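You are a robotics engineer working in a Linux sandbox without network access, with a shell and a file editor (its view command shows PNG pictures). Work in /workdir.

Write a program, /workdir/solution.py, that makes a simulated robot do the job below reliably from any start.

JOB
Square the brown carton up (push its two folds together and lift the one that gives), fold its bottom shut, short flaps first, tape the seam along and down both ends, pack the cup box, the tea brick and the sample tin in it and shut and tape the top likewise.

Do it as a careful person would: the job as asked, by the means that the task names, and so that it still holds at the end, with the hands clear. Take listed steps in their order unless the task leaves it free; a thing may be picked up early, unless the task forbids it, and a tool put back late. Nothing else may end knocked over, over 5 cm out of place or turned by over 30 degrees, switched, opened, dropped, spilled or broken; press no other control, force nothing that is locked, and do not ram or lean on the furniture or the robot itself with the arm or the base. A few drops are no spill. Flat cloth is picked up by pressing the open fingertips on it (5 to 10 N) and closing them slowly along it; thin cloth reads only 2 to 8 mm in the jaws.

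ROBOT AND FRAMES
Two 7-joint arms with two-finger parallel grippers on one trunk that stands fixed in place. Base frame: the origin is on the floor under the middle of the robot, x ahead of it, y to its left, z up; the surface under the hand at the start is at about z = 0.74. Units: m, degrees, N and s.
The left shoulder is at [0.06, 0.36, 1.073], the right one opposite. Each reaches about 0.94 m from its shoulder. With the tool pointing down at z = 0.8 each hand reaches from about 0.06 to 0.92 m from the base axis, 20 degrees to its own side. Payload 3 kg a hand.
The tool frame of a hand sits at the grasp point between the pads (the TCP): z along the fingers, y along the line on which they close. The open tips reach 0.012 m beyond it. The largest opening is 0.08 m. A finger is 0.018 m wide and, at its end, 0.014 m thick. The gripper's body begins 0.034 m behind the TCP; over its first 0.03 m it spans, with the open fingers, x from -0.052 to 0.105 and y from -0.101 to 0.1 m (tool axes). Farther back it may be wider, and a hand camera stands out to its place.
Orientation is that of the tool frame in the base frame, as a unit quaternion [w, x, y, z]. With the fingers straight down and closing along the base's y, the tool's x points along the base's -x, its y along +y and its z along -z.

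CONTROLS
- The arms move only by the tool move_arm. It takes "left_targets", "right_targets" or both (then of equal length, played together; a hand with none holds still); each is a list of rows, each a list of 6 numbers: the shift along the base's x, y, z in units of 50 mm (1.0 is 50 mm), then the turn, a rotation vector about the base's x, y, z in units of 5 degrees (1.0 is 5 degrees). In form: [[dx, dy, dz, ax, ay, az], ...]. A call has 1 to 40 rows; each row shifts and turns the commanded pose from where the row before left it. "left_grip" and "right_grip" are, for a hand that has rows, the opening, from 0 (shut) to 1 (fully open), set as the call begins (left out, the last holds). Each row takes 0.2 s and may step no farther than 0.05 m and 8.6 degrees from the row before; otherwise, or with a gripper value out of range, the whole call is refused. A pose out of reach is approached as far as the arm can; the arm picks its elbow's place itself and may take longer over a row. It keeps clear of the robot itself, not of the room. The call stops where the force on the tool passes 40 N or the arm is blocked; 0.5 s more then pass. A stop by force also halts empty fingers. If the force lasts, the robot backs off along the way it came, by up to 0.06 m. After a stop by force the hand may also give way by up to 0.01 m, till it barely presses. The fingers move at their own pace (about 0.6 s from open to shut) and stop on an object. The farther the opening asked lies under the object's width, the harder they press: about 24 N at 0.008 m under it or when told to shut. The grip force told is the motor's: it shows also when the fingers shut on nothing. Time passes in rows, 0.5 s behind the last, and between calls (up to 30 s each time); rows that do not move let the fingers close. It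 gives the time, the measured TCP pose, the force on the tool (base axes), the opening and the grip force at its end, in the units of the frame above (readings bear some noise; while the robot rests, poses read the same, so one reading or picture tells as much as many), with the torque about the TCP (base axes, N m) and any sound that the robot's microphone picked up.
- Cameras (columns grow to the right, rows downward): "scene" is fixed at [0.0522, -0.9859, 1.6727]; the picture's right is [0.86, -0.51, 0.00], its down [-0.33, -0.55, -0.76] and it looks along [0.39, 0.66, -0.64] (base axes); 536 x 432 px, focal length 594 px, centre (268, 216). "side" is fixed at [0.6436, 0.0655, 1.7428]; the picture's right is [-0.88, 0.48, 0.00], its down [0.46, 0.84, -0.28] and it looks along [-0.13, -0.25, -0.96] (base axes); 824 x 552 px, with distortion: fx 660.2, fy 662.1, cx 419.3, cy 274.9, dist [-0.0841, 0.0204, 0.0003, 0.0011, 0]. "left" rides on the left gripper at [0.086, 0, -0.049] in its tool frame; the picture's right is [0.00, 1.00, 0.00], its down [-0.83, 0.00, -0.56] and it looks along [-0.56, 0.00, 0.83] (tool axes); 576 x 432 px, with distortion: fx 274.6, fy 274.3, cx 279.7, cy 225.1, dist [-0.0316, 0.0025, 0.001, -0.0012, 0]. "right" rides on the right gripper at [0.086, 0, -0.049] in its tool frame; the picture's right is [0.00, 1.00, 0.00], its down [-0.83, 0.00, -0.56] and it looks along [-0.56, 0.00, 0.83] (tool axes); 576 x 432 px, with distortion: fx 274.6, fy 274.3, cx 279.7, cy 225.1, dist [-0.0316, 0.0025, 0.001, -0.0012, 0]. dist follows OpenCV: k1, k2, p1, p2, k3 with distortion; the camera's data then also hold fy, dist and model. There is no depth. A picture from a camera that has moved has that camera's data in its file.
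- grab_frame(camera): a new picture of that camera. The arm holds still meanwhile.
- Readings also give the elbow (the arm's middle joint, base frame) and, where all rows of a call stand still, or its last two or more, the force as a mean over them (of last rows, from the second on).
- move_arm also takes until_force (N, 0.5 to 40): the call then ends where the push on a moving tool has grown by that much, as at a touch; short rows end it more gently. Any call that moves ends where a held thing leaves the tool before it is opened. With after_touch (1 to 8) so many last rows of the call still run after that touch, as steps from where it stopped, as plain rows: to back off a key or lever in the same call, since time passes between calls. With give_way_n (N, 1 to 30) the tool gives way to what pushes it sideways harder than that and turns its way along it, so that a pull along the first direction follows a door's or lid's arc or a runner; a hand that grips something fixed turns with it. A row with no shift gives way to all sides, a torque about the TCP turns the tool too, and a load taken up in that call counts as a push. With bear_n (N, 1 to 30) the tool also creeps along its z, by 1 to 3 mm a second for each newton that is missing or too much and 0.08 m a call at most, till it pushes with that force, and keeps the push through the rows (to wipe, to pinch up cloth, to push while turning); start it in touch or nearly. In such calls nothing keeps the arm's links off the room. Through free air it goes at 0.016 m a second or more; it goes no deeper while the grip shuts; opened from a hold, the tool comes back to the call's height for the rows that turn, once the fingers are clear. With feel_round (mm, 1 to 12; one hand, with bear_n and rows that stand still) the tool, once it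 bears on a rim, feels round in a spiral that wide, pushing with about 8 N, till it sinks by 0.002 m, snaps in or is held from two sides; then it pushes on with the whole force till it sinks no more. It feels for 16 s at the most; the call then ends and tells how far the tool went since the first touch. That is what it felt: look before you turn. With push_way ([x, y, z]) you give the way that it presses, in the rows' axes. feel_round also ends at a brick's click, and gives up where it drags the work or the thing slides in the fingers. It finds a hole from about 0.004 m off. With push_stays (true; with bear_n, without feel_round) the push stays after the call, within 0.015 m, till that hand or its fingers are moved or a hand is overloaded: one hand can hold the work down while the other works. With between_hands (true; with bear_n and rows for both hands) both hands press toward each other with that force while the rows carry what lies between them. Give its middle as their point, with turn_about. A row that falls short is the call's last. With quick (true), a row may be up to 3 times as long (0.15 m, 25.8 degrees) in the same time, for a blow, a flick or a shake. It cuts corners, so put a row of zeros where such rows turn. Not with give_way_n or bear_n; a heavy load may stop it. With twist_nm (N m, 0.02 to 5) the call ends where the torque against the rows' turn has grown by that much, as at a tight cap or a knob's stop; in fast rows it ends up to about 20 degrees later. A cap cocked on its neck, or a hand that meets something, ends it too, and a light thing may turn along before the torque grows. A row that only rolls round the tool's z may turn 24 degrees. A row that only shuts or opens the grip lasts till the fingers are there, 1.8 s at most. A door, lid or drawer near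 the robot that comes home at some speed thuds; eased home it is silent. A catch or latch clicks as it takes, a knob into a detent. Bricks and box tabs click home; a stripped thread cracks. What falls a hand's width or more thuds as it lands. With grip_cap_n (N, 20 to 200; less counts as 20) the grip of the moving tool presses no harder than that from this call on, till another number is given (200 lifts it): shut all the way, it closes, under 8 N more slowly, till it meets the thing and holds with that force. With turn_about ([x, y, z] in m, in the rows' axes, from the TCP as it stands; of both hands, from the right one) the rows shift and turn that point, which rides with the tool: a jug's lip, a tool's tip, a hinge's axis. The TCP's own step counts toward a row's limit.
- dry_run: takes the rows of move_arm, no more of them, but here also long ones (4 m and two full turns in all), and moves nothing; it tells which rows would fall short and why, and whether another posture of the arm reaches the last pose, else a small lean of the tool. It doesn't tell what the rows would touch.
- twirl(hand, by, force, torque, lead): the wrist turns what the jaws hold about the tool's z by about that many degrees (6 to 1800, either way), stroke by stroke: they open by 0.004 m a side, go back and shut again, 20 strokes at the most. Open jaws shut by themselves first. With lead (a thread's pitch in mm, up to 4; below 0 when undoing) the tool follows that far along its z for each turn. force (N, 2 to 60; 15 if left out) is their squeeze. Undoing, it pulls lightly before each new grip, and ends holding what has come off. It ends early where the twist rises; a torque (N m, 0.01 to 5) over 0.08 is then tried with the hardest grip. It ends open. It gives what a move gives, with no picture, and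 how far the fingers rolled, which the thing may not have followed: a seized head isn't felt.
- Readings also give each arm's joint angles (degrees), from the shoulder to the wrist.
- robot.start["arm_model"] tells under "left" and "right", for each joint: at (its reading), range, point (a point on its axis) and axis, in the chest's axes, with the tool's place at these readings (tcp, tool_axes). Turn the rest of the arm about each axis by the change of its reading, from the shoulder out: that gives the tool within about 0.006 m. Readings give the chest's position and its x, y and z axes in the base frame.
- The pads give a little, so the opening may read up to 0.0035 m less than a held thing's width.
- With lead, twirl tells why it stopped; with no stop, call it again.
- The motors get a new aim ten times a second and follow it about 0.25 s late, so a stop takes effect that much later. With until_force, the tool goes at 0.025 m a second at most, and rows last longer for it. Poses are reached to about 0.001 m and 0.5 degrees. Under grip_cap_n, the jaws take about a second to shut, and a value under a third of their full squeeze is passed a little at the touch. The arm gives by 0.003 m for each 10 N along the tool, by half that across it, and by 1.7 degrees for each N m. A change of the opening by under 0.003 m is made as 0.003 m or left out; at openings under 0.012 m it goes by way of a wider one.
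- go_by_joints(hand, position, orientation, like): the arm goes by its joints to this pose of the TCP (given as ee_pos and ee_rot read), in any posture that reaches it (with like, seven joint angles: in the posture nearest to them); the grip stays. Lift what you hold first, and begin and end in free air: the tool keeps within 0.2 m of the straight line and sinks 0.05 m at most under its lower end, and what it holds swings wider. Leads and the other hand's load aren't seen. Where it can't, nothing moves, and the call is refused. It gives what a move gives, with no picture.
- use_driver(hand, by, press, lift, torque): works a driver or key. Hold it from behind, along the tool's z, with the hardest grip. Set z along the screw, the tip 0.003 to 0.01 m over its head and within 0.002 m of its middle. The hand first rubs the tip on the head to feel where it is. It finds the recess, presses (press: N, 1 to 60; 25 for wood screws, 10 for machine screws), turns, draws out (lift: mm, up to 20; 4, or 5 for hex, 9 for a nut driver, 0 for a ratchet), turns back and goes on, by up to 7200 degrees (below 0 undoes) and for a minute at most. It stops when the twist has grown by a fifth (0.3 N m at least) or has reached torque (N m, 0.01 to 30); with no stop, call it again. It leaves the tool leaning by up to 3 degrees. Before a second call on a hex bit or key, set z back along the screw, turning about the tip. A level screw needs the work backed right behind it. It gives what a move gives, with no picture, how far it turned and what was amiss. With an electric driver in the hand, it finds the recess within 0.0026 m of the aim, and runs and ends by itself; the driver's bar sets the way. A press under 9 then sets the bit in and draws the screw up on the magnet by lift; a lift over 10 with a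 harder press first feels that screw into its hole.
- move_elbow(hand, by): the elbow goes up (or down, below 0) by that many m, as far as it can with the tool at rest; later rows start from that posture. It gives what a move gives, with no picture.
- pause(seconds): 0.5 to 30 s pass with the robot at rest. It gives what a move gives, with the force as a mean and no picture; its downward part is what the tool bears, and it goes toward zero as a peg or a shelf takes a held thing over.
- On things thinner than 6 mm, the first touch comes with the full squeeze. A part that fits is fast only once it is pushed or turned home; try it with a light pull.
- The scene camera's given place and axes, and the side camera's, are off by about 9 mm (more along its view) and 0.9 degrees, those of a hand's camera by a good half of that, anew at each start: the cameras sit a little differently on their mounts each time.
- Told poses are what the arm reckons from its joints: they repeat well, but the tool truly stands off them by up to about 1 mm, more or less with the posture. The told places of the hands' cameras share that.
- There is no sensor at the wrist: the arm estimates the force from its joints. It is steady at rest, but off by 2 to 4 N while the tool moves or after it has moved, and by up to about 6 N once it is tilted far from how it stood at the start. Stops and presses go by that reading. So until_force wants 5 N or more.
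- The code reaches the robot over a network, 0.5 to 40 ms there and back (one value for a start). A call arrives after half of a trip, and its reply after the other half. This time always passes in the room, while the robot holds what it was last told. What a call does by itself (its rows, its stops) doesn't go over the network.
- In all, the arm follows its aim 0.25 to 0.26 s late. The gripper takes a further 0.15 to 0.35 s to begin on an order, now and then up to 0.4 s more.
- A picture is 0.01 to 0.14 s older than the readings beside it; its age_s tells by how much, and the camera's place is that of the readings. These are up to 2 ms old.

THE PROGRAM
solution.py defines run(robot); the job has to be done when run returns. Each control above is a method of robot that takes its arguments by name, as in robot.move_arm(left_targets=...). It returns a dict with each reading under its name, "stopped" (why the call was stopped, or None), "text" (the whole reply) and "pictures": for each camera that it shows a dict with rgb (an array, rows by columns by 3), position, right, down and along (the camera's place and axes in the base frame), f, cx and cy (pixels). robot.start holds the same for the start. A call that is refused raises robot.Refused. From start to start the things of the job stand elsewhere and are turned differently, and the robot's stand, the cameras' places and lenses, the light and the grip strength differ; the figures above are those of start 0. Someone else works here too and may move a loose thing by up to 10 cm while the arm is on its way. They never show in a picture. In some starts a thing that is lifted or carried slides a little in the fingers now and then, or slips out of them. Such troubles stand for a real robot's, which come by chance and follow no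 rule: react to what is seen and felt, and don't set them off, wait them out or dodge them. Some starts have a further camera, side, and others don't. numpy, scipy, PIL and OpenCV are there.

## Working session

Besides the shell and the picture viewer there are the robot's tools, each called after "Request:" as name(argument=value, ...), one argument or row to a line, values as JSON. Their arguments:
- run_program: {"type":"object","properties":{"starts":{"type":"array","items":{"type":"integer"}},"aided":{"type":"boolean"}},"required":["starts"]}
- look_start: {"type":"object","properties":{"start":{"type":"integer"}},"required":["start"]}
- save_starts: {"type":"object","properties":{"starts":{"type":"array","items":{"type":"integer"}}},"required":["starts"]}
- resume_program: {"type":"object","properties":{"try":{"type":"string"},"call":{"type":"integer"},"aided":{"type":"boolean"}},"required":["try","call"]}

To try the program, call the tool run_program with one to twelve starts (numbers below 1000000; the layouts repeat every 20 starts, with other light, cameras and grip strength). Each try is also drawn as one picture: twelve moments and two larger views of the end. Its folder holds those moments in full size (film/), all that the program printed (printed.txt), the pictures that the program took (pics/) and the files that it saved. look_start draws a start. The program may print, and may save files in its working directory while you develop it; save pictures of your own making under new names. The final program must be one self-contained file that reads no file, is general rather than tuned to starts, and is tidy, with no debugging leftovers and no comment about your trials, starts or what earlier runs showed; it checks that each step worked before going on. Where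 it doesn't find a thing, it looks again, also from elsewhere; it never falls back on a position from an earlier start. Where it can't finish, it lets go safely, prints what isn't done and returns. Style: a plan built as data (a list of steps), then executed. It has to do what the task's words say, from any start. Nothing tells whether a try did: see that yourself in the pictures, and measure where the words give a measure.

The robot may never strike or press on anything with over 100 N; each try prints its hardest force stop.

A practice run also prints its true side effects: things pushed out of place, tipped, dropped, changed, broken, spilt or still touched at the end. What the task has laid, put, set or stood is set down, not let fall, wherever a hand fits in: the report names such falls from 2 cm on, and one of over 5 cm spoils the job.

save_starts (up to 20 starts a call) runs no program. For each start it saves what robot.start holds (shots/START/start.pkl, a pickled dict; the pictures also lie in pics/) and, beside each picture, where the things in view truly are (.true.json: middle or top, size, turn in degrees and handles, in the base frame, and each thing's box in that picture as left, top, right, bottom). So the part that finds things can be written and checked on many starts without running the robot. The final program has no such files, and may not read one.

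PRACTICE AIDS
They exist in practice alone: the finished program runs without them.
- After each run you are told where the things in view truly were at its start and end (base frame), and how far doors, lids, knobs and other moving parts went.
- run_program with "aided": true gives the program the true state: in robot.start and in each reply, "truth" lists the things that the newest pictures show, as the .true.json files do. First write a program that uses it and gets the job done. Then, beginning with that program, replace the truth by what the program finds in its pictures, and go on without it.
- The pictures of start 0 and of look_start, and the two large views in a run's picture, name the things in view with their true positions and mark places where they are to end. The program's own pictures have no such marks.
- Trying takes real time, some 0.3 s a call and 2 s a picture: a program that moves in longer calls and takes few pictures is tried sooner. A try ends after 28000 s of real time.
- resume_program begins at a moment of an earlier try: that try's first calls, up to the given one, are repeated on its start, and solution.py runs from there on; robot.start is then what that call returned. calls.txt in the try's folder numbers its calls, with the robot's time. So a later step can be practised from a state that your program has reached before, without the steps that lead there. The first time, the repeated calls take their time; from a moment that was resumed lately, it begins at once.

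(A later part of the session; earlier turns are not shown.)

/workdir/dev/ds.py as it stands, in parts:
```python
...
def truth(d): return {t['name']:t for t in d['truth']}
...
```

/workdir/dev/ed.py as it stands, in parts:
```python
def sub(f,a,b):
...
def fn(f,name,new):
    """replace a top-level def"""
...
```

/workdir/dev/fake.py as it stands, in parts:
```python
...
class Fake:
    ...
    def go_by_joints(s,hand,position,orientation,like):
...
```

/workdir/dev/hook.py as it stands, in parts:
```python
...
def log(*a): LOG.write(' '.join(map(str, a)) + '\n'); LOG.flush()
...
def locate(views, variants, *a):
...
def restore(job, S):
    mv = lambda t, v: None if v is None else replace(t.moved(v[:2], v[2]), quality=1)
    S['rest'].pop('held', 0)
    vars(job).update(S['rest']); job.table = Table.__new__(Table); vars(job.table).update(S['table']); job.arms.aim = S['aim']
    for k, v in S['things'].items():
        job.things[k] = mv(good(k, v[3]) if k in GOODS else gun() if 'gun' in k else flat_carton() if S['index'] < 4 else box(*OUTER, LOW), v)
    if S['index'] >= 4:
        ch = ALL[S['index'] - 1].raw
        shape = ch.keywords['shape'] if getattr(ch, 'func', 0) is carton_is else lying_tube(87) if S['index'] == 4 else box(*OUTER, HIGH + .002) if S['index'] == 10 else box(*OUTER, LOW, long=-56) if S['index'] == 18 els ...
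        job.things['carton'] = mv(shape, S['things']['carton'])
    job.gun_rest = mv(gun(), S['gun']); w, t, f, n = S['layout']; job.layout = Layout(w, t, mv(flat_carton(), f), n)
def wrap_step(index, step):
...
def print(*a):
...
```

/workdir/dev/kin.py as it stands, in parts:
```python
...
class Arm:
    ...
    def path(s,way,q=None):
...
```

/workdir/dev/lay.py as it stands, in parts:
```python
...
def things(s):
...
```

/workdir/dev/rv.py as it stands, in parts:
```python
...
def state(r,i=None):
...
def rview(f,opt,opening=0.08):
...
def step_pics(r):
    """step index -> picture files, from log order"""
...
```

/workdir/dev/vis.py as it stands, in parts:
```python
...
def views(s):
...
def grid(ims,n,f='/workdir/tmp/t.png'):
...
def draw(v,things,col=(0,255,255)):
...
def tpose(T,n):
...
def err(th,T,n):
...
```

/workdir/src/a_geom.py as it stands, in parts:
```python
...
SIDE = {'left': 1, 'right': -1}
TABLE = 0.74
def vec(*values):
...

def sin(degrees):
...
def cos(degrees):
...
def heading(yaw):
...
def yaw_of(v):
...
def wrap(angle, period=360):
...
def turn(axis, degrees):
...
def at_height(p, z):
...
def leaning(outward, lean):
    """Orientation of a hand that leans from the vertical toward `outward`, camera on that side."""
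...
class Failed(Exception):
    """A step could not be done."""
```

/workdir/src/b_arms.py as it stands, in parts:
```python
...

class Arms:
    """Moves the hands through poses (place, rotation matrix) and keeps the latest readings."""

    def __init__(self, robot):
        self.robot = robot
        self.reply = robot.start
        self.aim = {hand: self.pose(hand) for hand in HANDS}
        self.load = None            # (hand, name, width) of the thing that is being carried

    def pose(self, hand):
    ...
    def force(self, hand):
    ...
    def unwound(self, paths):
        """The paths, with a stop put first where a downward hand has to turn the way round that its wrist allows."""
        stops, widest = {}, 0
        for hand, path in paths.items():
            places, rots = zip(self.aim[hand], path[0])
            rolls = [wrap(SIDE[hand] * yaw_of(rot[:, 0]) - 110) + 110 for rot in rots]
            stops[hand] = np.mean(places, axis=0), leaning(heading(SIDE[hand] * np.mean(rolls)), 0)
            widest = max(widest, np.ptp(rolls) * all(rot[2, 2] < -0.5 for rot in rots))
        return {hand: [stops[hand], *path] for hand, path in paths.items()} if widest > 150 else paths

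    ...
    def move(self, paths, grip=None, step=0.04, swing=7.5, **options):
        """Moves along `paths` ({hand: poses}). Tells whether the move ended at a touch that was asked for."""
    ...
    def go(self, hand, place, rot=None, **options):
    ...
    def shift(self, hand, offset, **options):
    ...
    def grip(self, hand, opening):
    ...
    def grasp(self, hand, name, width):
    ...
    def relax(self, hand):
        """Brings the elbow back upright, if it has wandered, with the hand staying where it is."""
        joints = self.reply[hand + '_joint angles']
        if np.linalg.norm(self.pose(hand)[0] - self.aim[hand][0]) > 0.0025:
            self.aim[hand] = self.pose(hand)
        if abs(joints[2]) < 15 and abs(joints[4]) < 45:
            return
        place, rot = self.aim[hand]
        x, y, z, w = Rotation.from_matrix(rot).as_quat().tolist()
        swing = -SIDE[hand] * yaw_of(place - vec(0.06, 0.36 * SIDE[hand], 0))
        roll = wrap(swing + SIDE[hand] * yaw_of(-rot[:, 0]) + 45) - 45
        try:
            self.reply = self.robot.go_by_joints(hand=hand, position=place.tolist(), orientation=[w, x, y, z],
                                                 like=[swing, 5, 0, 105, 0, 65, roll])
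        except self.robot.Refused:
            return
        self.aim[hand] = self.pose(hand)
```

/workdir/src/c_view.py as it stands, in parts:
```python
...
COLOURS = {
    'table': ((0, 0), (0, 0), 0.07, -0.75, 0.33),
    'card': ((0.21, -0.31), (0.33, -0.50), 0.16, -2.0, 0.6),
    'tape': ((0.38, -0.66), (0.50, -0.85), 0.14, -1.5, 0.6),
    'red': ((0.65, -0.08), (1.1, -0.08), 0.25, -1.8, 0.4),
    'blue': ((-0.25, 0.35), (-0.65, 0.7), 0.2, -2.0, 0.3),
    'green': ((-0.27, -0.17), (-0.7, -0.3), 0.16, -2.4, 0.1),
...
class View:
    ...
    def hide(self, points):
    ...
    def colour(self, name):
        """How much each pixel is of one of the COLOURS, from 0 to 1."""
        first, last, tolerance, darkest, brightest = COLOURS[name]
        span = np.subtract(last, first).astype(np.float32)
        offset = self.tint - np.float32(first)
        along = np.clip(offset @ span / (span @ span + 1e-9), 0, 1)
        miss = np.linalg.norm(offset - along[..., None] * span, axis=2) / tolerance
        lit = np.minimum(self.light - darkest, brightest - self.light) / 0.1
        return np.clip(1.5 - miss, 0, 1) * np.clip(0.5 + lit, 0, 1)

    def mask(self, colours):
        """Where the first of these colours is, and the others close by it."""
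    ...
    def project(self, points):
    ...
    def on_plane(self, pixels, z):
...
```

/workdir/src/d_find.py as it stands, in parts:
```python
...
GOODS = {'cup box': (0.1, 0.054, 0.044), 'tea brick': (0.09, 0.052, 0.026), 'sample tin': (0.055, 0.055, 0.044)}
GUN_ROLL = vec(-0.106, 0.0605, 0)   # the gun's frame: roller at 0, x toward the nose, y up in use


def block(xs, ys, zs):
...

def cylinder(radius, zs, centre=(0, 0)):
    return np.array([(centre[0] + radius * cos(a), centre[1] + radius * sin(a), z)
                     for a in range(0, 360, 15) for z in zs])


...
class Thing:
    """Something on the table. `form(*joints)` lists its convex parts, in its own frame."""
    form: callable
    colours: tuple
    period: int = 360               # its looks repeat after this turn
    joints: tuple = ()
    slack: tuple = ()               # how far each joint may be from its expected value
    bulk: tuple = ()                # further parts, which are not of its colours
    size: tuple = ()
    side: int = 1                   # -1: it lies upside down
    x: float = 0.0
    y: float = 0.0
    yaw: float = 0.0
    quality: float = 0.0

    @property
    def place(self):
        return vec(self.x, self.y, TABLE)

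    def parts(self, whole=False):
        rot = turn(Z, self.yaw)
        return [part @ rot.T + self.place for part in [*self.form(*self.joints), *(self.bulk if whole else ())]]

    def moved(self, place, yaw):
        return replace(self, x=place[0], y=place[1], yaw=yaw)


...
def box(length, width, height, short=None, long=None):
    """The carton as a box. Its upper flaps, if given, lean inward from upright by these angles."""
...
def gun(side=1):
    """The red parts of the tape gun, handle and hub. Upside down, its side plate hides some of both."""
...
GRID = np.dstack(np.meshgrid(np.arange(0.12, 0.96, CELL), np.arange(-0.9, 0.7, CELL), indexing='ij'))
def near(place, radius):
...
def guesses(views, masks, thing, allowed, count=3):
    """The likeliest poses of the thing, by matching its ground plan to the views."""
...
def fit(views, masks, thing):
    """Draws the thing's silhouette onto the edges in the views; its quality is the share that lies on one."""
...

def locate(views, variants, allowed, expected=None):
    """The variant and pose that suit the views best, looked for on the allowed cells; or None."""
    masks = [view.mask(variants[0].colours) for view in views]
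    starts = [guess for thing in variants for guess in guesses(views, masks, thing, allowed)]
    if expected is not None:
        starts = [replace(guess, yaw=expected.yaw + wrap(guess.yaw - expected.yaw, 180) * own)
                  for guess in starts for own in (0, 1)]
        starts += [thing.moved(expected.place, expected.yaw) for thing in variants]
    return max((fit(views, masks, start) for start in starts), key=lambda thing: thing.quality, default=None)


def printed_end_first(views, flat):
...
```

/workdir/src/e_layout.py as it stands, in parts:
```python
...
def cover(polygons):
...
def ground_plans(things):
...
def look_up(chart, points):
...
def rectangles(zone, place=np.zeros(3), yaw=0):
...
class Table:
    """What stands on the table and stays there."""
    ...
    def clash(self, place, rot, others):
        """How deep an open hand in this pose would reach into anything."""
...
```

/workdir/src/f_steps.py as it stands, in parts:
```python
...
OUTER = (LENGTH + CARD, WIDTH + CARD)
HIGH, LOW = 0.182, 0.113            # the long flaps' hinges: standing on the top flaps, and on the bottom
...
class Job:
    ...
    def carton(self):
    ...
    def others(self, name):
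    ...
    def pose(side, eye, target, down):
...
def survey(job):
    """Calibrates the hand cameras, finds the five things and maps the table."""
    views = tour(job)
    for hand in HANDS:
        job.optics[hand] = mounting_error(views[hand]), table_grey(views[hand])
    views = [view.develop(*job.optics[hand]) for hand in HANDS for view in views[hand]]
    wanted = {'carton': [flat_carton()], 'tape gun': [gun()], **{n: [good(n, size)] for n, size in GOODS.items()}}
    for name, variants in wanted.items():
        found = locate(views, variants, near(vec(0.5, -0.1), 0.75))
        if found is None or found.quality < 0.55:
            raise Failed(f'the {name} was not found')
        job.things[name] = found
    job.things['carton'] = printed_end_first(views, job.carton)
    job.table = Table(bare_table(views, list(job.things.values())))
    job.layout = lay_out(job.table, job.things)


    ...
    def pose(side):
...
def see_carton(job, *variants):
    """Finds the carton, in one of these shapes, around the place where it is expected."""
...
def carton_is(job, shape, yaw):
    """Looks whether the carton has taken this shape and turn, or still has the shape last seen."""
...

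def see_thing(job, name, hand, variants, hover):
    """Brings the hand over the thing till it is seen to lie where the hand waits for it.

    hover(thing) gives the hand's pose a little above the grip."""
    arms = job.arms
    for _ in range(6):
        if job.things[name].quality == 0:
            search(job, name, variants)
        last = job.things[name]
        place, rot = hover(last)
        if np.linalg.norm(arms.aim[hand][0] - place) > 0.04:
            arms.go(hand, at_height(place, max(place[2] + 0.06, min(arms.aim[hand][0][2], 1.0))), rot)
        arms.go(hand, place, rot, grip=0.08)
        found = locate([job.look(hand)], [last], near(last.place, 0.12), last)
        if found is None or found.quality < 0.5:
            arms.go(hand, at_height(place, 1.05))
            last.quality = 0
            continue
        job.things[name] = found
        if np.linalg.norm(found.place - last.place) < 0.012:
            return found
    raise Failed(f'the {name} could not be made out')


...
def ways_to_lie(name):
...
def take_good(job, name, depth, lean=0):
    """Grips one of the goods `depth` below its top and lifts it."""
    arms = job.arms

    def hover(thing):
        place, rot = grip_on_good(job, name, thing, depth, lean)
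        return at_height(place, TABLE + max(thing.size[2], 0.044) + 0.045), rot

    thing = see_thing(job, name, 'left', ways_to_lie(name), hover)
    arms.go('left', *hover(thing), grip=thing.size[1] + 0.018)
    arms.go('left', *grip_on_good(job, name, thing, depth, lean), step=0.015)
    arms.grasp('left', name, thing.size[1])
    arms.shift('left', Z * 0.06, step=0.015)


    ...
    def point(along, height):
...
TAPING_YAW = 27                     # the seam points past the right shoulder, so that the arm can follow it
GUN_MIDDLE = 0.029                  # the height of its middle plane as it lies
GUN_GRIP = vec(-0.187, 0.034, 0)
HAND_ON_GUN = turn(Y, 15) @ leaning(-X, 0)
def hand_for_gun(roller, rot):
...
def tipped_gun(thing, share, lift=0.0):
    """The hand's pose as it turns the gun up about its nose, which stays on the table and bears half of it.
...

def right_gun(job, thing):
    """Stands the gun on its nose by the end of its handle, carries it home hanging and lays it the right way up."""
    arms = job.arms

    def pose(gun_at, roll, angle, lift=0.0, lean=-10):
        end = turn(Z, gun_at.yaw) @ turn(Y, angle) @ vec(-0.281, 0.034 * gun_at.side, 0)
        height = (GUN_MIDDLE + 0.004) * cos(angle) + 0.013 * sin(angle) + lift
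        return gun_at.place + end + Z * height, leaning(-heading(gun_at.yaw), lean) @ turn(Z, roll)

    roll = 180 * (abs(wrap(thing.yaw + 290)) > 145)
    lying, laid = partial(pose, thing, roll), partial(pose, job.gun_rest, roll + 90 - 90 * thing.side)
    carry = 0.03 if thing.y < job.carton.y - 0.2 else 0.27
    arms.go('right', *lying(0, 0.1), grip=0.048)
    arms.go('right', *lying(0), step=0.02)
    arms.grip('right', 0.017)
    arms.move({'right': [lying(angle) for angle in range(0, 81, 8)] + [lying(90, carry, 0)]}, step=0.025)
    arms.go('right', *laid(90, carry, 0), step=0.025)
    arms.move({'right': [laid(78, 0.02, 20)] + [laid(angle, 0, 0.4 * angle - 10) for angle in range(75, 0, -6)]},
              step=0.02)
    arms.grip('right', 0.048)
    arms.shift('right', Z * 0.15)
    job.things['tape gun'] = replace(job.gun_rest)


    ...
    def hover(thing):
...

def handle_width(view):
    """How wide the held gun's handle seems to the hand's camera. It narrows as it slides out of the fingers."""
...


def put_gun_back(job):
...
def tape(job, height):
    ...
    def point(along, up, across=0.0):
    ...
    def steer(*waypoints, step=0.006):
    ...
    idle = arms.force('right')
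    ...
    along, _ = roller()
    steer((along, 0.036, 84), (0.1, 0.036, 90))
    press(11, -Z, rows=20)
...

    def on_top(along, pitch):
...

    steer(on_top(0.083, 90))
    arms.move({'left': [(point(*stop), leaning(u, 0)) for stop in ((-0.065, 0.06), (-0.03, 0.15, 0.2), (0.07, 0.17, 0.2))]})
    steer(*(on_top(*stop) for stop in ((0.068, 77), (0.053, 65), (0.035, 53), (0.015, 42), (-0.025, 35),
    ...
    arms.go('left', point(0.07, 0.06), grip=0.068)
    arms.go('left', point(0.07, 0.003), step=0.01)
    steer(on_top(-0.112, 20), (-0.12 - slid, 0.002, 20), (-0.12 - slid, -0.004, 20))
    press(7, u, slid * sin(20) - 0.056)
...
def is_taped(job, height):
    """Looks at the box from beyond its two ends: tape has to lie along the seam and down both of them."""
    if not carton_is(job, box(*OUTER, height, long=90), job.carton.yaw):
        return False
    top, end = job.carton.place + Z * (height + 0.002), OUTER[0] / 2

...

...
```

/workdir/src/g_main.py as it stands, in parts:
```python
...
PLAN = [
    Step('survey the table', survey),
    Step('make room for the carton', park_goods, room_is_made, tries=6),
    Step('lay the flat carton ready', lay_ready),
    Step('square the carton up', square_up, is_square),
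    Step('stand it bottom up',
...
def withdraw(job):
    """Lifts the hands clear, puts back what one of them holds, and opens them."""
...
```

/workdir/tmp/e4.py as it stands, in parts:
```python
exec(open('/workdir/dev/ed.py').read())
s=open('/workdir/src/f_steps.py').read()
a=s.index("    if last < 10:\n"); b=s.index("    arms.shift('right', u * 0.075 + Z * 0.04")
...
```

View /workdir/tmp/t.png

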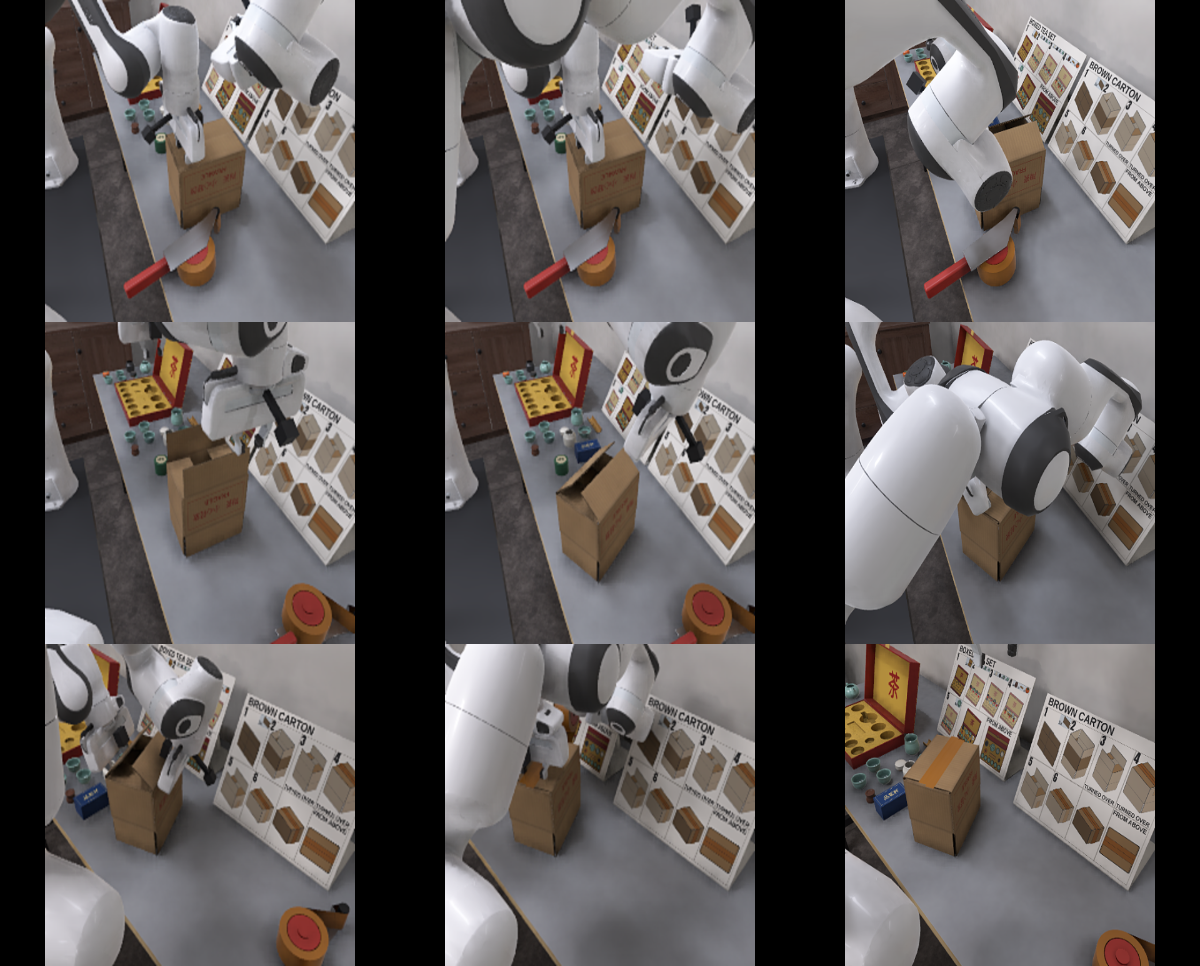

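```bash
cd /workdir && cat dev/ed.py && cat dv.py && python3 - <<'E'
exec(open('/workdir/dev/ed.py').read())
# --- wrist roll helper
sub('b','''class Arms:
''','''def bearing(hand, place):
    return yaw_of(place - vec(0.06, 0.36 * SIDE[hand], 0))


def wrist_roll(hand, place, rot):
    """About what the last joint reads with a downward hand in this pose. Its range is 164 to either side of -45."""
    return wrap(SIDE[hand] * (yaw_of(-rot[:, 0]) - bearing(hand, place)) + 45) - 45


class Arms:
''')
sub('b','''            places, rots = zip(self.aim[hand], path[0])
            rolls = [wrap(SIDE[hand] * yaw_of(rot[:, 0]) - 110) + 110 for rot in rots]
            stops[hand] = np.mean(places, axis=0), leaning(heading(SIDE[hand] * np.mean(rolls)), 0)
            widest = max(widest, np.ptp(rolls) * all(rot[2, 2] < -0.5 for rot in rots))
''','''            places, rots = zip(self.aim[hand], path[0])
            rolls = [SIDE[hand] * wrist_roll(hand, place, rot) + bearing(hand, place) for place, rot in zip(places, rots)]
            stops[hand] = np.mean(places, axis=0), leaning(-heading(np.mean(rolls)), 0)
            widest = max(widest, np.ptp(rolls) * all(rot[2, 2] < -0.5 for rot in rots))
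''')
sub('b','''        swing = -SIDE[hand] * yaw_of(place - vec(0.06, 0.36 * SIDE[hand], 0))
        roll = wrap(swing + SIDE[hand] * yaw_of(-rot[:, 0]) + 45) - 45
        try:
            self.reply = self.robot.go_by_joints(hand=hand, position=place.tolist(), orientation=[w, x, y, z],
                                                 like=[swing, 5, 0, 105, 0, 65, roll])
''','''        upright = [-SIDE[hand] * bearing(hand, place), 5, 0, 105, 0, 65, wrist_roll(hand, place, rot)]
        try:
            self.reply = self.robot.go_by_joints(hand=hand, position=place.tolist(), orientation=[w, x, y, z], like=upright)
''')
# --- colours: union
sub('c','''        """How much each pixel is of one of the COLOURS, from 0 to 1."""
''','''        """How much each pixel is of one of the COLOURS, or of either of a pair of them, from 0 to 1."""
        if isinstance(name, tuple):
            return np.maximum(*map(self.colour, name))
''')
sub('d','''    side: int = 1                   # -1: it lies upside down
''','''    roll: int = 0                   # about its length: 180 upside down, 90 or -90 on edge
''')
fn('d','gun','''def gun(roll=0):
    """The tape gun. Lying, it is known by its red handle and hub; on edge, by handle, reel and roller."""
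    handle = block((-0.294, -0.165 if roll == 0 else -0.18), (0.0234, 0.0446), (-0.0125, 0.0145))
    reel, roller = cylinder(0.054, (-0.025, 0.025), GUN_REEL), cylinder(0.013, (-0.025, 0.025))
    if roll % 180:
        rot = turn(Y, -7 if roll > 0 else -21.5) @ turn(X, roll)
        parts = np.array([part @ rot.T for part in (reel, roller)])
        floor = Z * parts[..., 2].min()
        return Thing(lambda: [*(parts - floor), handle @ rot.T - floor], (('red', 'tape'),), roll=roll)
    hub = cylinder(0.0363, (0.0253,), GUN_REEL)
    rest = np.vstack([cylinder(0.056, (-GUN_MIDDLE, GUN_MIDDLE), GUN_REEL), cylinder(0.014, (-GUN_MIDDLE, GUN_MIDDLE)),
                      block((-0.18, -0.01), (0.015, 0.04), (-GUN_MIDDLE, GUN_MIDDLE))])
    *parts, rest = [part * (1, cos(roll), 1) + Z * GUN_MIDDLE for part in (handle, hub[hub[:, 1] > 0.066 * roll / 180], rest)]
    return Thing(lambda: parts, ('red',), bulk=(rest,), roll=roll)
''')
sub('d','''GUN_ROLL = vec(-0.106, 0.0605, 0)   # the gun's frame: roller at 0, x toward the nose, y up in use
''','''GUN_REEL = vec(-0.106, 0.0605, 0)   # the gun's frame: roller at 0, x toward the nose, y up in use
GUN_MIDDLE = 0.029                  # the height of its middle plane as it lies
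''')
sub('f','''GUN_MIDDLE = 0.029                  # the height of its middle plane as it lies
''','')
fn('d','locate','''def locate(views, variants, allowed, expected=None):
    """The variant and pose that suit the views best, looked for on the allowed cells; or None."""
    masks = {colours: [view.mask(colours) for view in views] for colours in {thing.colours for thing in variants}}
    starts = [guess for thing in variants for guess in guesses(views, masks[thing.colours], thing, allowed)]
    if expected is not None:
        starts = [replace(guess, yaw=expected.yaw + wrap(guess.yaw - expected.yaw, 180) * own)
                  for guess in starts for own in (0, 1)]
        starts += [thing.moved(expected.place, expected.yaw) for thing in variants]
    fits = [fit(views, masks[start.colours], start) for start in starts]
    return max(fits, key=lambda thing: thing.quality, default=None)
''')
E
grep -n "GUN_ROLL\|\.side" src/*.py dev/hook.py
```

```text
def sub(f,a,b):
    f='/workdir/src/'+{'a':'a_geom','b':'b_arms','c':'c_view','d':'d_find','e':'e_layout','f':'f_steps','g':'g_main'}[f]+'.py'
    s=open(f).read(); assert s.count(a)==1,(f,a,s.count(a)); open(f,'w').write(s.replace(a,b))
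def fn(f,name,new):
    """replace a top-level def"""
    import re
    f='/workdir/src/'+{'a':'a_geom','b':'b_arms','c':'c_view','d':'d_find','e':'e_layout','f':'f_steps','g':'g_main'}[f]+'.py'
    s=open(f).read(); a=s.index('\ndef '+name+'(')+1; m=re.search(r'\n\n\n(?=\S)',s[a:]); b=a+m.start() if m else len(s)-1
    open(f,'w').write(s[:a]+new.strip('\n')+s[b:])
#!/usr/bin/env python3
# dv.py [STOP] [RUN INDEX] : build dev solution; with RUN INDEX resume state
import sys,glob,zlib,base64,pickle,os,py_compile
a=sys.argv[1:]; stop=int(a[0]) if a else 99; st=''
if len(a)>2:
    d=sorted(glob.glob('/workdir/runs/'+a[1]+'*'))[-1]; raw=open(f'{d}/state_{a[2]}.pkl','rb').read(); st=base64.b64encode(zlib.compress(raw)).decode(); print(os.path.basename(d),'call',pickle.loads(raw)['n'])
s=''.join(open(f).read() for f in sorted(glob.glob('/workdir/src/*.py')))+open('/workdir/dev/hook.py').read()+f'STOP={stop}\nSTATE={st!r}\n'
if os.environ.get('X'): s+=open(os.environ['X']).read()
open('/workdir/solution.py','w').write(s); py_compile.compile('/workdir/solution.py',doraise=True)
src/f_steps.py:512:        end = turn(Z, gun_at.yaw) @ turn(Y, angle) @ vec(-0.281, 0.034 * gun_at.side, 0)
src/f_steps.py:517:    lying, laid = partial(pose, thing, roll), partial(pose, job.gun_rest, roll + 90 - 90 * thing.side)
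src/f_steps.py:536:        return thing.side > 0 and np.linalg.norm(thing.place - rest.place) < 0.06 and abs(wrap(thing.yaw - rest.yaw)) < 25
```

```bash
cd /workdir && cat > tmp/g1.py <<'E'
exec(open('dev/rv.py').read())
r='063_start40'; S=state(r,9); opt=S['rest']['optics']; sp=step_pics(r)[9]
T=Table.__new__(Table); vars(T).update(S['table'])
c=S['things']['carton']; carton=box(*OUTER,HIGH,long=50).moved(c[:2],c[2])
ims=[]
for k in (3,13,23):
    V=[rview(f,opt) for f in sp[k:k+8]]
    for v in V:
        px=np.dstack(np.indices(v.clear.shape)[::-1]); v.clear[look_up(T.taken,v.on_plane(px,TABLE+0.01))]=0
        for p in carton.parts(True): v.hide(p)
    best=[]
    for roll in (0,180,90,-90):
        t0=time.time(); f=locate(V,[gun(roll)],~T.taken)
        print(k,roll,None if f is None else (round(f.x,3),round(f.y,3),round(f.yaw),round(f.quality,2)),round(time.time()-t0,1)); best.append(f)
    f=max([b for b in best if b],key=lambda t:t.quality)
    if k==3: ims=[draw(v,[f]) for v in V[1::2]]
grid(ims,2)
E
python3 tmp/g1.py
```

```text
3 0 (np.float64(0.482), np.float64(-0.285), 202, np.float64(0.29)) 0.7
3 180 (np.float64(0.726), np.float64(-0.071), 58, np.float64(0.42)) 0.6
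3 90 (np.float64(0.485), np.float64(-0.479), 232, np.float64(0.38)) 1.0
3 -90 (np.float64(0.525), np.float64(-0.44), 235, np.float64(0.4)) 0.9
13 0 (np.float64(0.48), np.float64(-0.289), 204, np.float64(0.26)) 0.8
13 180 (np.float64(0.548), np.float64(-0.513), 241, np.float64(0.31)) 0.8
13 90 (np.float64(0.489), np.float64(-0.483), 233, np.float64(0.33)) 0.8
13 -90 (np.float64(0.514), np.float64(-0.451), 234, np.float64(0.54)) 0.7
23 0 (np.float64(0.48), np.float64(-0.288), 203, np.float64(0.24)) 0.6
23 180 (np.float64(0.551), np.float64(-0.509), 241, np.float64(0.26)) 0.6
23 90 (np.float64(0.489), np.float64(-0.48), 233, np.float64(0.33)) 0.8
23 -90 (np.float64(0.513), np.float64(-0.452), 234, np.float64(0.52)) 0.8
```

View /workdir/tmp/t.png

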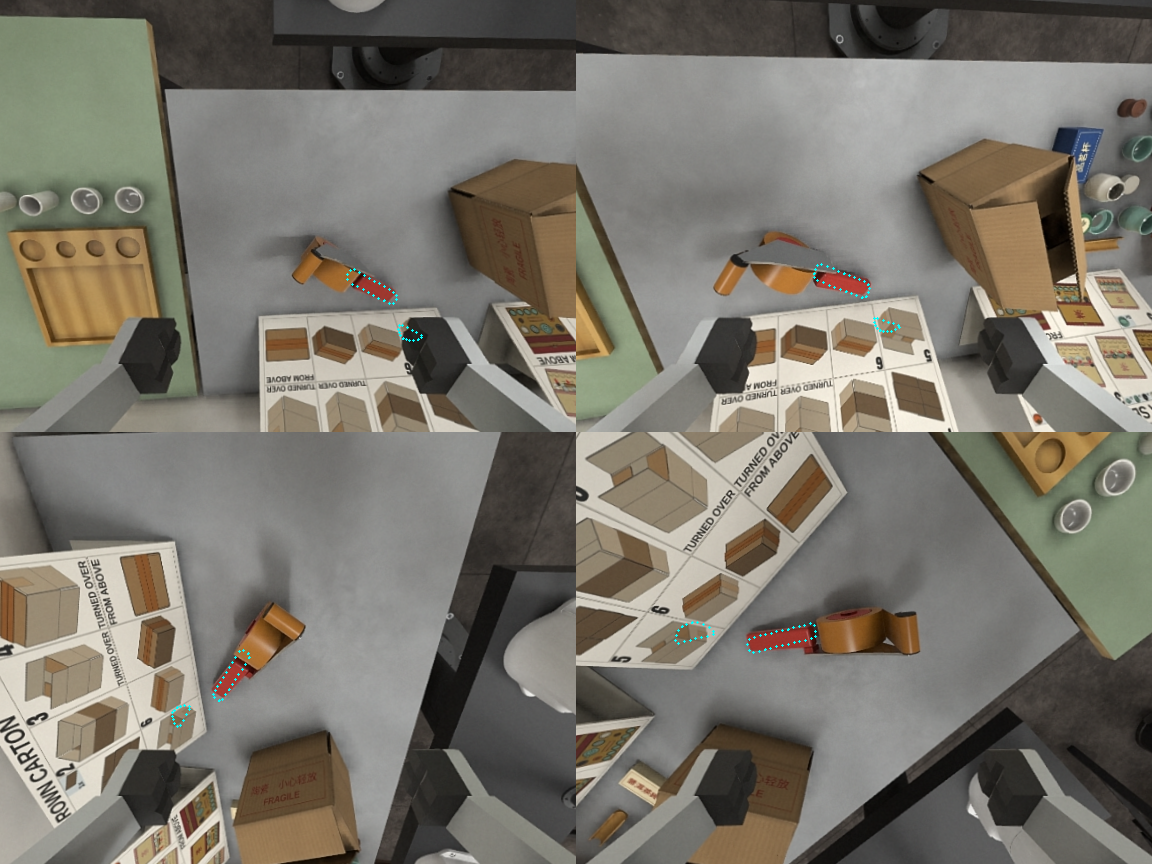

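```bash
cd /workdir && cat > tmp/g2.py <<'E'
exec(open('dev/rv.py').read())
r='063_start40'; S=state(r,9); opt=S['rest']['optics']; sp=step_pics(r)[9]
T=Table.__new__(Table); vars(T).update(S['table'])
V=[rview(f,opt) for f in sp[13:21]]
f=locate(V,[gun(-90)],near(vec(.52,-.44),.05)); print(f.x,f.y,f.yaw,f.quality)
a=[];b=[]
for v in V[1::2]:
    c=v.project(f.parts()[0].mean(0)).astype(int); sl=np.s_[max(c[1]-70,0):c[1]+70,max(c[0]-100,0):c[0]+100]
    a.append(cv2.resize(draw(v,[f])[sl],(400,280),interpolation=cv2.INTER_CUBIC)); m=v.mask(f.colours); b.append(cv2.resize(np.dstack([m*255]*3).astype(np.uint8)[sl],(400,280)))
grid(a+b,4)
v=V[7]; c=v.project(f.parts()[0].mean(0)).astype(int)
np.set_printoptions(precision=2)
for dx in range(-30,70,10): print(dx,v.tint[c[1],c[0]+dx],v.light[c[1],c[0]+dx])
E
python3 tmp/g2.py
```

```text
0.5140306564501707 -0.4506006257299185 234.2728830228562 0.4678111587982833
-30 [ 0.45 -0.72] -0.74694777
-20 [ 0.4  -0.63] -0.4664507
-10 [ 0.4  -0.64] -0.43302393
0 [ 0.39 -0.58] -0.39949036
10 [ 0.41 -0.75] -0.45585585
20 [ 0.43 -0.89] -0.5299535
30 [ 0.45 -1.02] -0.8944578
40 [ 0.52 -0.95] -1.6384258
50 [ 0.52 -1.03] -1.3695929
60 [ 0.45 -0.97] -0.9573076
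```

View /workdir/tmp/t.png

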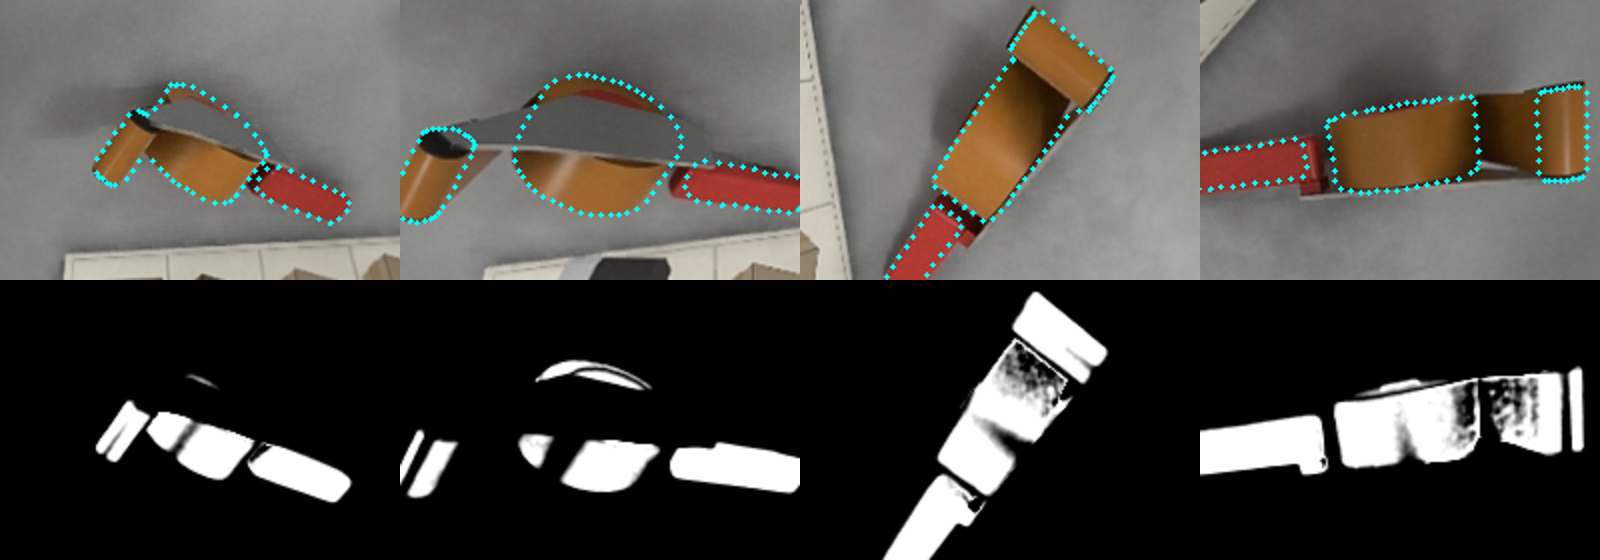

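```bash
cd /workdir && python3 - <<'E'
exec(open('/workdir/dev/ed.py').read())
sub('c','''        """How much each pixel is of one of the COLOURS, or of either of a pair of them, from 0 to 1."""
        if isinstance(name, tuple):
            return np.maximum(*map(self.colour, name))
''','''        """How much each pixel is of one of the COLOURS, from 0 to 1."""
''')
sub('c','''    'blue': (''','''    'red or tape': ((0.5, -0.8), (0.9, -0.2), 0.45, -2.2, 0.6),
    'blue': (''')
fn('d','gun','''def gun():
    """The tape gun, lying right side up and known by its red handle and hub."""
    parts = [GUN_HANDLE + Z * GUN_MIDDLE, cylinder(0.0363, (0.0543,), GUN_REEL)]
    rest = np.vstack([cylinder(0.056, (0, 0.058), GUN_REEL), cylinder(0.014, (0, 0.058)),
                      block((-0.18, -0.01), (0.015, 0.04), (0, 0.058))])
    return Thing(lambda: parts, ('red',), bulk=(rest,))


def fallen_gun(roll):
    """The tape gun's reel, roller and handle, at rest after a roll about its length."""
    rot = turn(Y, {90: -7, -90: -21.5}.get(roll, 0)) @ turn(X, roll)
    parts = [part @ rot.T for part in (cylinder(0.054, (-0.025, 0.025), GUN_REEL), cylinder(0.013, (-0.025, 0.025)), GUN_HANDLE)]
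    floor = Z * (parts[0][:, 2].min() - 0.004 * (roll > -90))
    return Thing(lambda: [part - floor for part in parts], ('red or tape',), roll=roll)
''')
sub('d','''def cylinder(radius, zs, centre=(0, 0)):''','''GUN_HANDLE = block((-0.294, -0.165), (0.0234, 0.0446), (-0.0125, 0.0145))


def cylinder(radius, zs, centre=(0, 0)):''')
fn('d','locate','''def locate(views, variants, allowed, expected=None):
    """The variant and pose that suit the views best, looked for on the allowed cells; or None."""
    masks = [view.mask(variants[0].colours) for view in views]
    starts = [guess for thing in variants for guess in guesses(views, masks, thing, allowed)]
    if expected is not None:
        starts = [replace(guess, yaw=expected.yaw + wrap(guess.yaw - expected.yaw, 180) * own)
                  for guess in starts for own in (0, 1)]
        starts += [thing.moved(expected.place, expected.yaw) for thing in variants]
    return max((fit(views, masks, start) for start in starts), key=lambda thing: thing.quality, default=None)
''')
E
sed -i 's/\[gun(roll)\]/[fallen_gun(roll)]/' tmp/g1.py; python3 tmp/g1.py | sed 's/np.float64//g'
cat > tmp/g3.py <<'E'
exec(open('dev/rv.py').read())
for s in range(20,40,2):
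    D=views(s); V=[d['v'] for d in D if d['label']=='survey']; T={}
    for d in D:
        if d['label']=='survey':
            for t in d['truth']: T.setdefault(t['name'],t)
    if 'red tape gun' not in T: continue
    c,y=tpose(T,'red tape gun'); out=[]
    for roll in (0,180,90,-90):
        f=locate(V,[fallen_gun(roll)],near(c,0.1)); out.append('%d: %s'%(roll,err(f,T,'red tape gun')))
    print(s,*out)
E
python3 tmp/g3.py
```

```text
3 0 ((0.464), (-0.44), 232, (0.22)) 0.9
3 180 ((0.588), (-0.51), 249, (0.26)) 0.8
3 90 ((0.489), (-0.48), 233, (0.47)) 0.8
3 -90 ((0.514), (-0.451), 234, (0.76)) 0.8
13 0 ((0.468), (-0.457), 235, (0.2)) 0.8
13 180 ((0.597), (-0.524), 252, (0.27)) 0.8
13 90 ((0.491), (-0.479), 233, (0.49)) 0.9
13 -90 ((0.515), (-0.451), 235, (0.81)) 0.7
23 0 ((0.469), (-0.461), 236, (0.18)) 0.9
23 180 ((0.599), (-0.522), 253, (0.21)) 0.8
23 90 ((0.491), (-0.48), 234, (0.46)) 0.8
23 -90 ((0.515), (-0.452), 235, (0.73)) 0.8
20 0: [ 1.6 -1.7 -0.  78.3] 180: [  1.   -2.6 -60.   42.5] 90: [ 2.8 70.9  9.9 20.2] -90: [-33.   74.9  11.8  27.1]
22 0: [-1.  -1.9 -0.4 82.5] 180: [-24.4 149.1  17.9  47.9] 90: [-4.6 91.8 15.  21.6] -90: [-41.7  96.2  17.2  28.9]
24 0: [-1.7 -1.1 -0.2 70.1] 180: [-61.9 -53.2 -97.9  40.7] 90: [-0.6 65.6  8.8 20.5] -90: [-35.3  75.6  11.3  25.8]
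26 0: [ 2.3  1.4  0.7 77.2] 180: [-22.  150.7  17.9  47.5] 90: [ 2.5 75.1 10.6 22.4] -90: [-30.6  70.2  10.2  24.3]
28 0: [ 0.6 -3.  -0.6 71.8] 180: [-24.7 150.7  19.4  42.6] 90: [ 2.8 50.5  4.7 27.1] -90: [-36.2  78.1  12.3  25.9]
30 0: [-1.6 -5.1 -1.1 88. ] 180: [ 12.3  27.6 -44.1  38.3] 90: [-12.6 113.   19.7  23.3] -90: [-43.2  97.3  17.9  31.8]
32 0: [ 0.6 -0.5  0.1 80.6] 180: [  1.9   1.4 -58.4  45.5] 90: [ 2.9 50.6  4.7 25.4] -90: [-40.6  97.7  17.7  32.5]
34 0: [ 2.3 -0.4  0.3 82.7] 180: [  3.5   1.4 -58.2  46.7] 90: [ 4.3 56.4  6.4 28.6] -90: [-29.5  56.4   6.8  27.8]
36 0: [ 1.  -2.3 -0.2 70.9] 180: [  0.5  -3.2 -60.2  40.1] 90: [ 2.9 53.7  5.8 20.6] -90: [-32.1  77.9  12.7  21.3]
38 0: [-0.3 -1.8 -0.2 74.1] 180: [ -2.1  -4.7 -61.4  41.1] 90: [-1.8 87.  13.5 21.2] -90: [-34.   75.   11.6  24.3]
```

```bash
cd /workdir && python3 - <<'E'
exec(open('/workdir/dev/ed.py').read())
s=open('/workdir/src/f_steps.py').read()
a=s.index('def right_gun('); b=s.index('def handle_width(')
new='''def by_handle_end(thing, twirl, angle=0, lift=0.0, lean=0):
    """The hand's pose at the end of the gun's handle, when that is raised about the nose by `angle`."""
    end = turn(Z, thing.yaw) @ turn(Y, angle) @ vec(-0.281, 0.034 * cos(thing.roll), 0)
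    height = (GUN_MIDDLE + 0.004) * cos(angle) + 0.013 * sin(angle) + lift
    return thing.place + end + Z * height, leaning(-heading(thing.yaw), lean) @ turn(Z, twirl)


def awkwardness(job, pose):
    """How badly the right hand fits into this pose, for want of room or of turn in its wrist."""
    return 1000 * job.table.clash(*pose, job.others('tape gun')) + max(abs(wrist_roll('right', *pose) + 45) - 150, 0)


def crowding(job, cells):
    """How many of these cells the gun cannot lie on."""
    return (cells & (job.table.taken | ground_plans(job.others('tape gun')) | (GRID[..., 0] < job.table.edge))).sum()


def tip_gun_over(job, thing):
    """Pushes the gun over from its edge, to the side that has room; by choice so that it lies right side up."""
    def cost(side):
        landing = rectangles([((-0.22, 0), (0.03 * side, 0.15 * side))], thing.place, thing.yaw)
        return crowding(job, cover(landing)) - 60 * (side * thing.roll > 0)

    way = heading(thing.yaw + 90 * min((1, -1), key=cost))
    start = thing.parts()[0].mean(axis=0) + Z * 0.04 - way * 0.06
    rot = min((leaning(heading(thing.yaw + quarter), 0) for quarter in (180, 90, -90, 0)),
              key=lambda rot: awkwardness(job, (start, rot)) + awkwardness(job, (start + way * 0.09, rot)))
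    job.arms.go('right', start + Z * 0.15, rot, grip=0.012)
    job.arms.move({'right': [(start, rot), (start + way * 0.09, rot)]}, step=0.012)


def drag_gun(job, thing, goal):
    """Drags the gun, under the fingertips on its reel, till it lies like `goal`."""
    arms = job.arms
    start, end = (at_height(t.parts()[0].mean(axis=0), TABLE + 0.08) for t in (thing, goal))
    rot = min((leaning(heading(yaw), 0) for yaw in range(180, 540, 30)),
              key=lambda rot: sum(awkwardness(job, (place - Z * 0.02, rot)) for place in (start, end)))
    arms.move({'right': [(start + Z * 0.15, rot), (start, rot)]}, grip=0.024)
    arms.shift('right', -Z * 0.022, step=0.002, until_force=8)
    arms.shift('right', end - start, step=0.008, bear_n=14)


def carry_gun_home(job, thing, twirl, goal):
    """Stands the gun on its nose by the end of its handle, carries it hanging and lays it down right side up."""
    arms = job.arms
    lying, laid = partial(by_handle_end, thing, twirl), partial(by_handle_end, goal, twirl + thing.roll)
    arms.go('right', *lying(0, 0.2), grip=0.048)
    arms.go('right', *lying(), step=0.02)
    arms.grip('right', 0.017)
    arms.move({'right': [lying(angle) for angle in range(0, 81, 8)] + [lying(90, 0.03)]}, step=0.025)
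    arms.go('right', *laid(90, 0.03), step=0.025)
    arms.move({'right': [laid(78, 0.02, 20)] + [laid(angle, 0, angle / 4) for angle in range(75, 0, -6)]}, step=0.02)
    arms.grip('right', 0.048)


def lay_gun_right(job, thing):
    """Brings the lying gun a step nearer to its place: into the open, or from there home."""
    rest = job.gun_rest
    ways = [(twirl, rest.moved(rest.place, rest.yaw + spare)) for twirl in (0, 180) for spare in (0, -15)]
    laying = [awkwardness(job, by_handle_end(goal, twirl + thing.roll)) for twirl, goal in ways]

    def costs(there):
        return [cost + awkwardness(job, by_handle_end(there, twirl)) for cost, (twirl, _) in zip(laying, ways)]

    def trouble(there):
        room = crowding(job, ground_plans([there]) & near(there.place, 0.2) | near(there.place, 0.09))
        return min(costs(there)) + room / 10 + 60 * np.linalg.norm(there.place - thing.place)

    best = min((thing.moved(thing.place + shift, thing.yaw) for shift in block(*[np.linspace(-0.15, 0.15, 7)] * 2, (0,))),
               key=trouble)
    if trouble(best) < trouble(thing) - 3:
        drag_gun(job, thing, best)
    else:
        carry_gun_home(job, thing, *ways[np.argmin(costs(thing))])


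def recover_gun(job):
    """Looks for the gun and, wherever and however it lies, gets it right side up at its place."""
    rest = job.gun_rest
    for _ in range(6):
        search(job, 'tape gun', [fallen_gun(roll) for roll in (0, 180, 90, -90)])
        thing = job.things['tape gun']
        if (thing.roll == 0 and np.linalg.norm(thing.place - rest.place) < 0.12 and abs(wrap(thing.yaw - rest.yaw)) < 30
                and awkwardness(job, tipped_gun(thing, 0)) < 5):
            job.things['tape gun'] = rest.moved(thing.place, thing.yaw)
            return
        thing.quality = 0
        (tip_gun_over if thing.roll % 180 else lay_gun_right)(job, thing)
        job.arms.shift('right', Z * 0.2)
    raise Failed('the tape gun could not be laid right')


def take_gun(job):
    arms = job.arms
    thing = see_thing(job, 'tape gun', 'right', recover_gun, lambda thing: tipped_gun(thing, 0, 0.06))
    arms.go('right', *tipped_gun(thing, 0, 0.06), grip=0.048)
    arms.go('right', *tipped_gun(thing, 0), step=0.02)
    arms.grasp('right', 'tape gun', 0.022)
    arms.move({'right': [tipped_gun(thing, share, 0.001) for share in np.linspace(0, 1, 16) ** 1.4]})
    arms.go('right', *tipped_gun(thing, 1.35, 0.05), step=0.02)


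'''
open('/workdir/src/f_steps.py','w').write(s[:a]+new+s[b:])
sub('f','''def see_thing(job, name, hand, variants, hover):
    """Brings the hand over the thing till it is seen to lie where the hand waits for it.

    hover(thing) gives the hand's pose a little above the grip."""''','''def see_thing(job, name, hand, find, hover):
    """Brings the hand over the thing till it is seen to lie where the hand waits for it.

    find(job) looks for it when it is lost; hover(thing) gives the hand's pose a little above the grip."""''')
sub('f','''            search(job, name, variants)
        last =''','''            find(job)
        last =''')
sub('f','''see_thing(job, name, 'left', ways_to_lie(name), hover)''','''see_thing(job, name, 'left', partial(search, name=name, variants=ways_to_lie(name)), hover)''')
sub('f','''    job.table = Table(''','''    job.gun_rest = replace(job.things['tape gun'])
    job.table = Table(''')
# taping fixes
sub('f','''    steer((along, 0.036, 84), (0.1, 0.036, 90))''','''    steer((along, 0.036, 84), (0.09, 0.036, 90))''')
sub('f','''    steer(on_top(0.083, 90))
''','''    steer(on_top(0.1, 90), on_top(0.083, 90))
''')
sub('f','''    arms.go('left', point(0.07, 0.003), step=0.01)
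''','''    free = arms.force('left')
    arms.go('left', point(0.07, 0.003), step=0.01)
    if (arms.force('left') - free) @ Z < 6:
        raise Failed('the box is not under the left hand')
''')
sub('f','''    if not carton_is(job, box(*OUTER, height, long=90), job.carton.yaw):
        return False
''','''    see_carton(job, box(*OUTER, height, long=90), job.carton)
''')
E
cat > dev/x_drop.py <<'E'
DROPS=[(0.3,), (0.6,), (1.0,), (0.0,), (0.8,)]
def drop_test(job):
    arms=job.arms
    for k in range(len(DROPS)+1):
        for tries in range(4):
            try:
                take_gun(job); break
            except Failed as e:
                log('  FAILED',e); 
                job.things['tape gun'].quality=0; withdraw(job)
        else: return
        log('  CHECK took it',k)
        if k==len(DROPS): break
        yaw=job.carton.yaw; p=job.carton.place+heading(yaw)*0.1-heading(yaw+90)*0.22+Z*(HIGH+0.12)
        p1,r1=hand_for_gun(p,turn(Z,yaw)@turn(Y,40)@turn(X,90)); p0,r0=arms.aim['right']; s=DROPS[k][0]
        try: arms.go('right',p0+(p1-p0)*s,Rotation.from_rotvec(Rotation.from_matrix(r1@r0.T).as_rotvec()*s).as_matrix()@r0)
        except Failed as e: log('  FAILED',e)
        arms.load=None
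        with suppress(Failed): arms.grip('right',0.08)
        with suppress(Failed): arms.shift('right',-arms.aim['right'][1][:,2]*0.06)
        job.things['tape gun'].quality=0; withdraw(job)
    put_gun_back(job)
_search=search
def search(job,name,variants):
    try: _search(job,name,variants)
    finally:
        t=job.things[name]; tr=job.arms.robot.truth.get('red tape gun')
        log('  SEE search %.3f %.3f yaw %.0f roll %d q%.2f'%(t.x,t.y,t.yaw,t.roll,t.quality),tr and (tr['centre'],tr['yaw'],tr['tilt']))
def _tr(f):
    def g(job,*a): log('  CHECK do',f.__name__); return f(job,*a)
    return g
tip_gun_over,drag_gun,carry_gun_home=map(_tr,(tip_gun_over,drag_gun,carry_gun_home))
PLAN[9].action=drop_test; PLAN[9].check=None; PLAN[9].tries=1
E
python3 - <<'E'
s=open('/workdir/dev/hook.py').read()
s=s.replace("job.gun_rest = mv(gun(), S['gun']);","job.gun_rest = mv(gun(), S['gun'] or S['things']['tape gun']);")
open('/workdir/dev/hook.py','w').write(s)
E
X=dev/x_drop.py ./dv.py 10 063_start43 9
```

```text
063_start43 call 143
```

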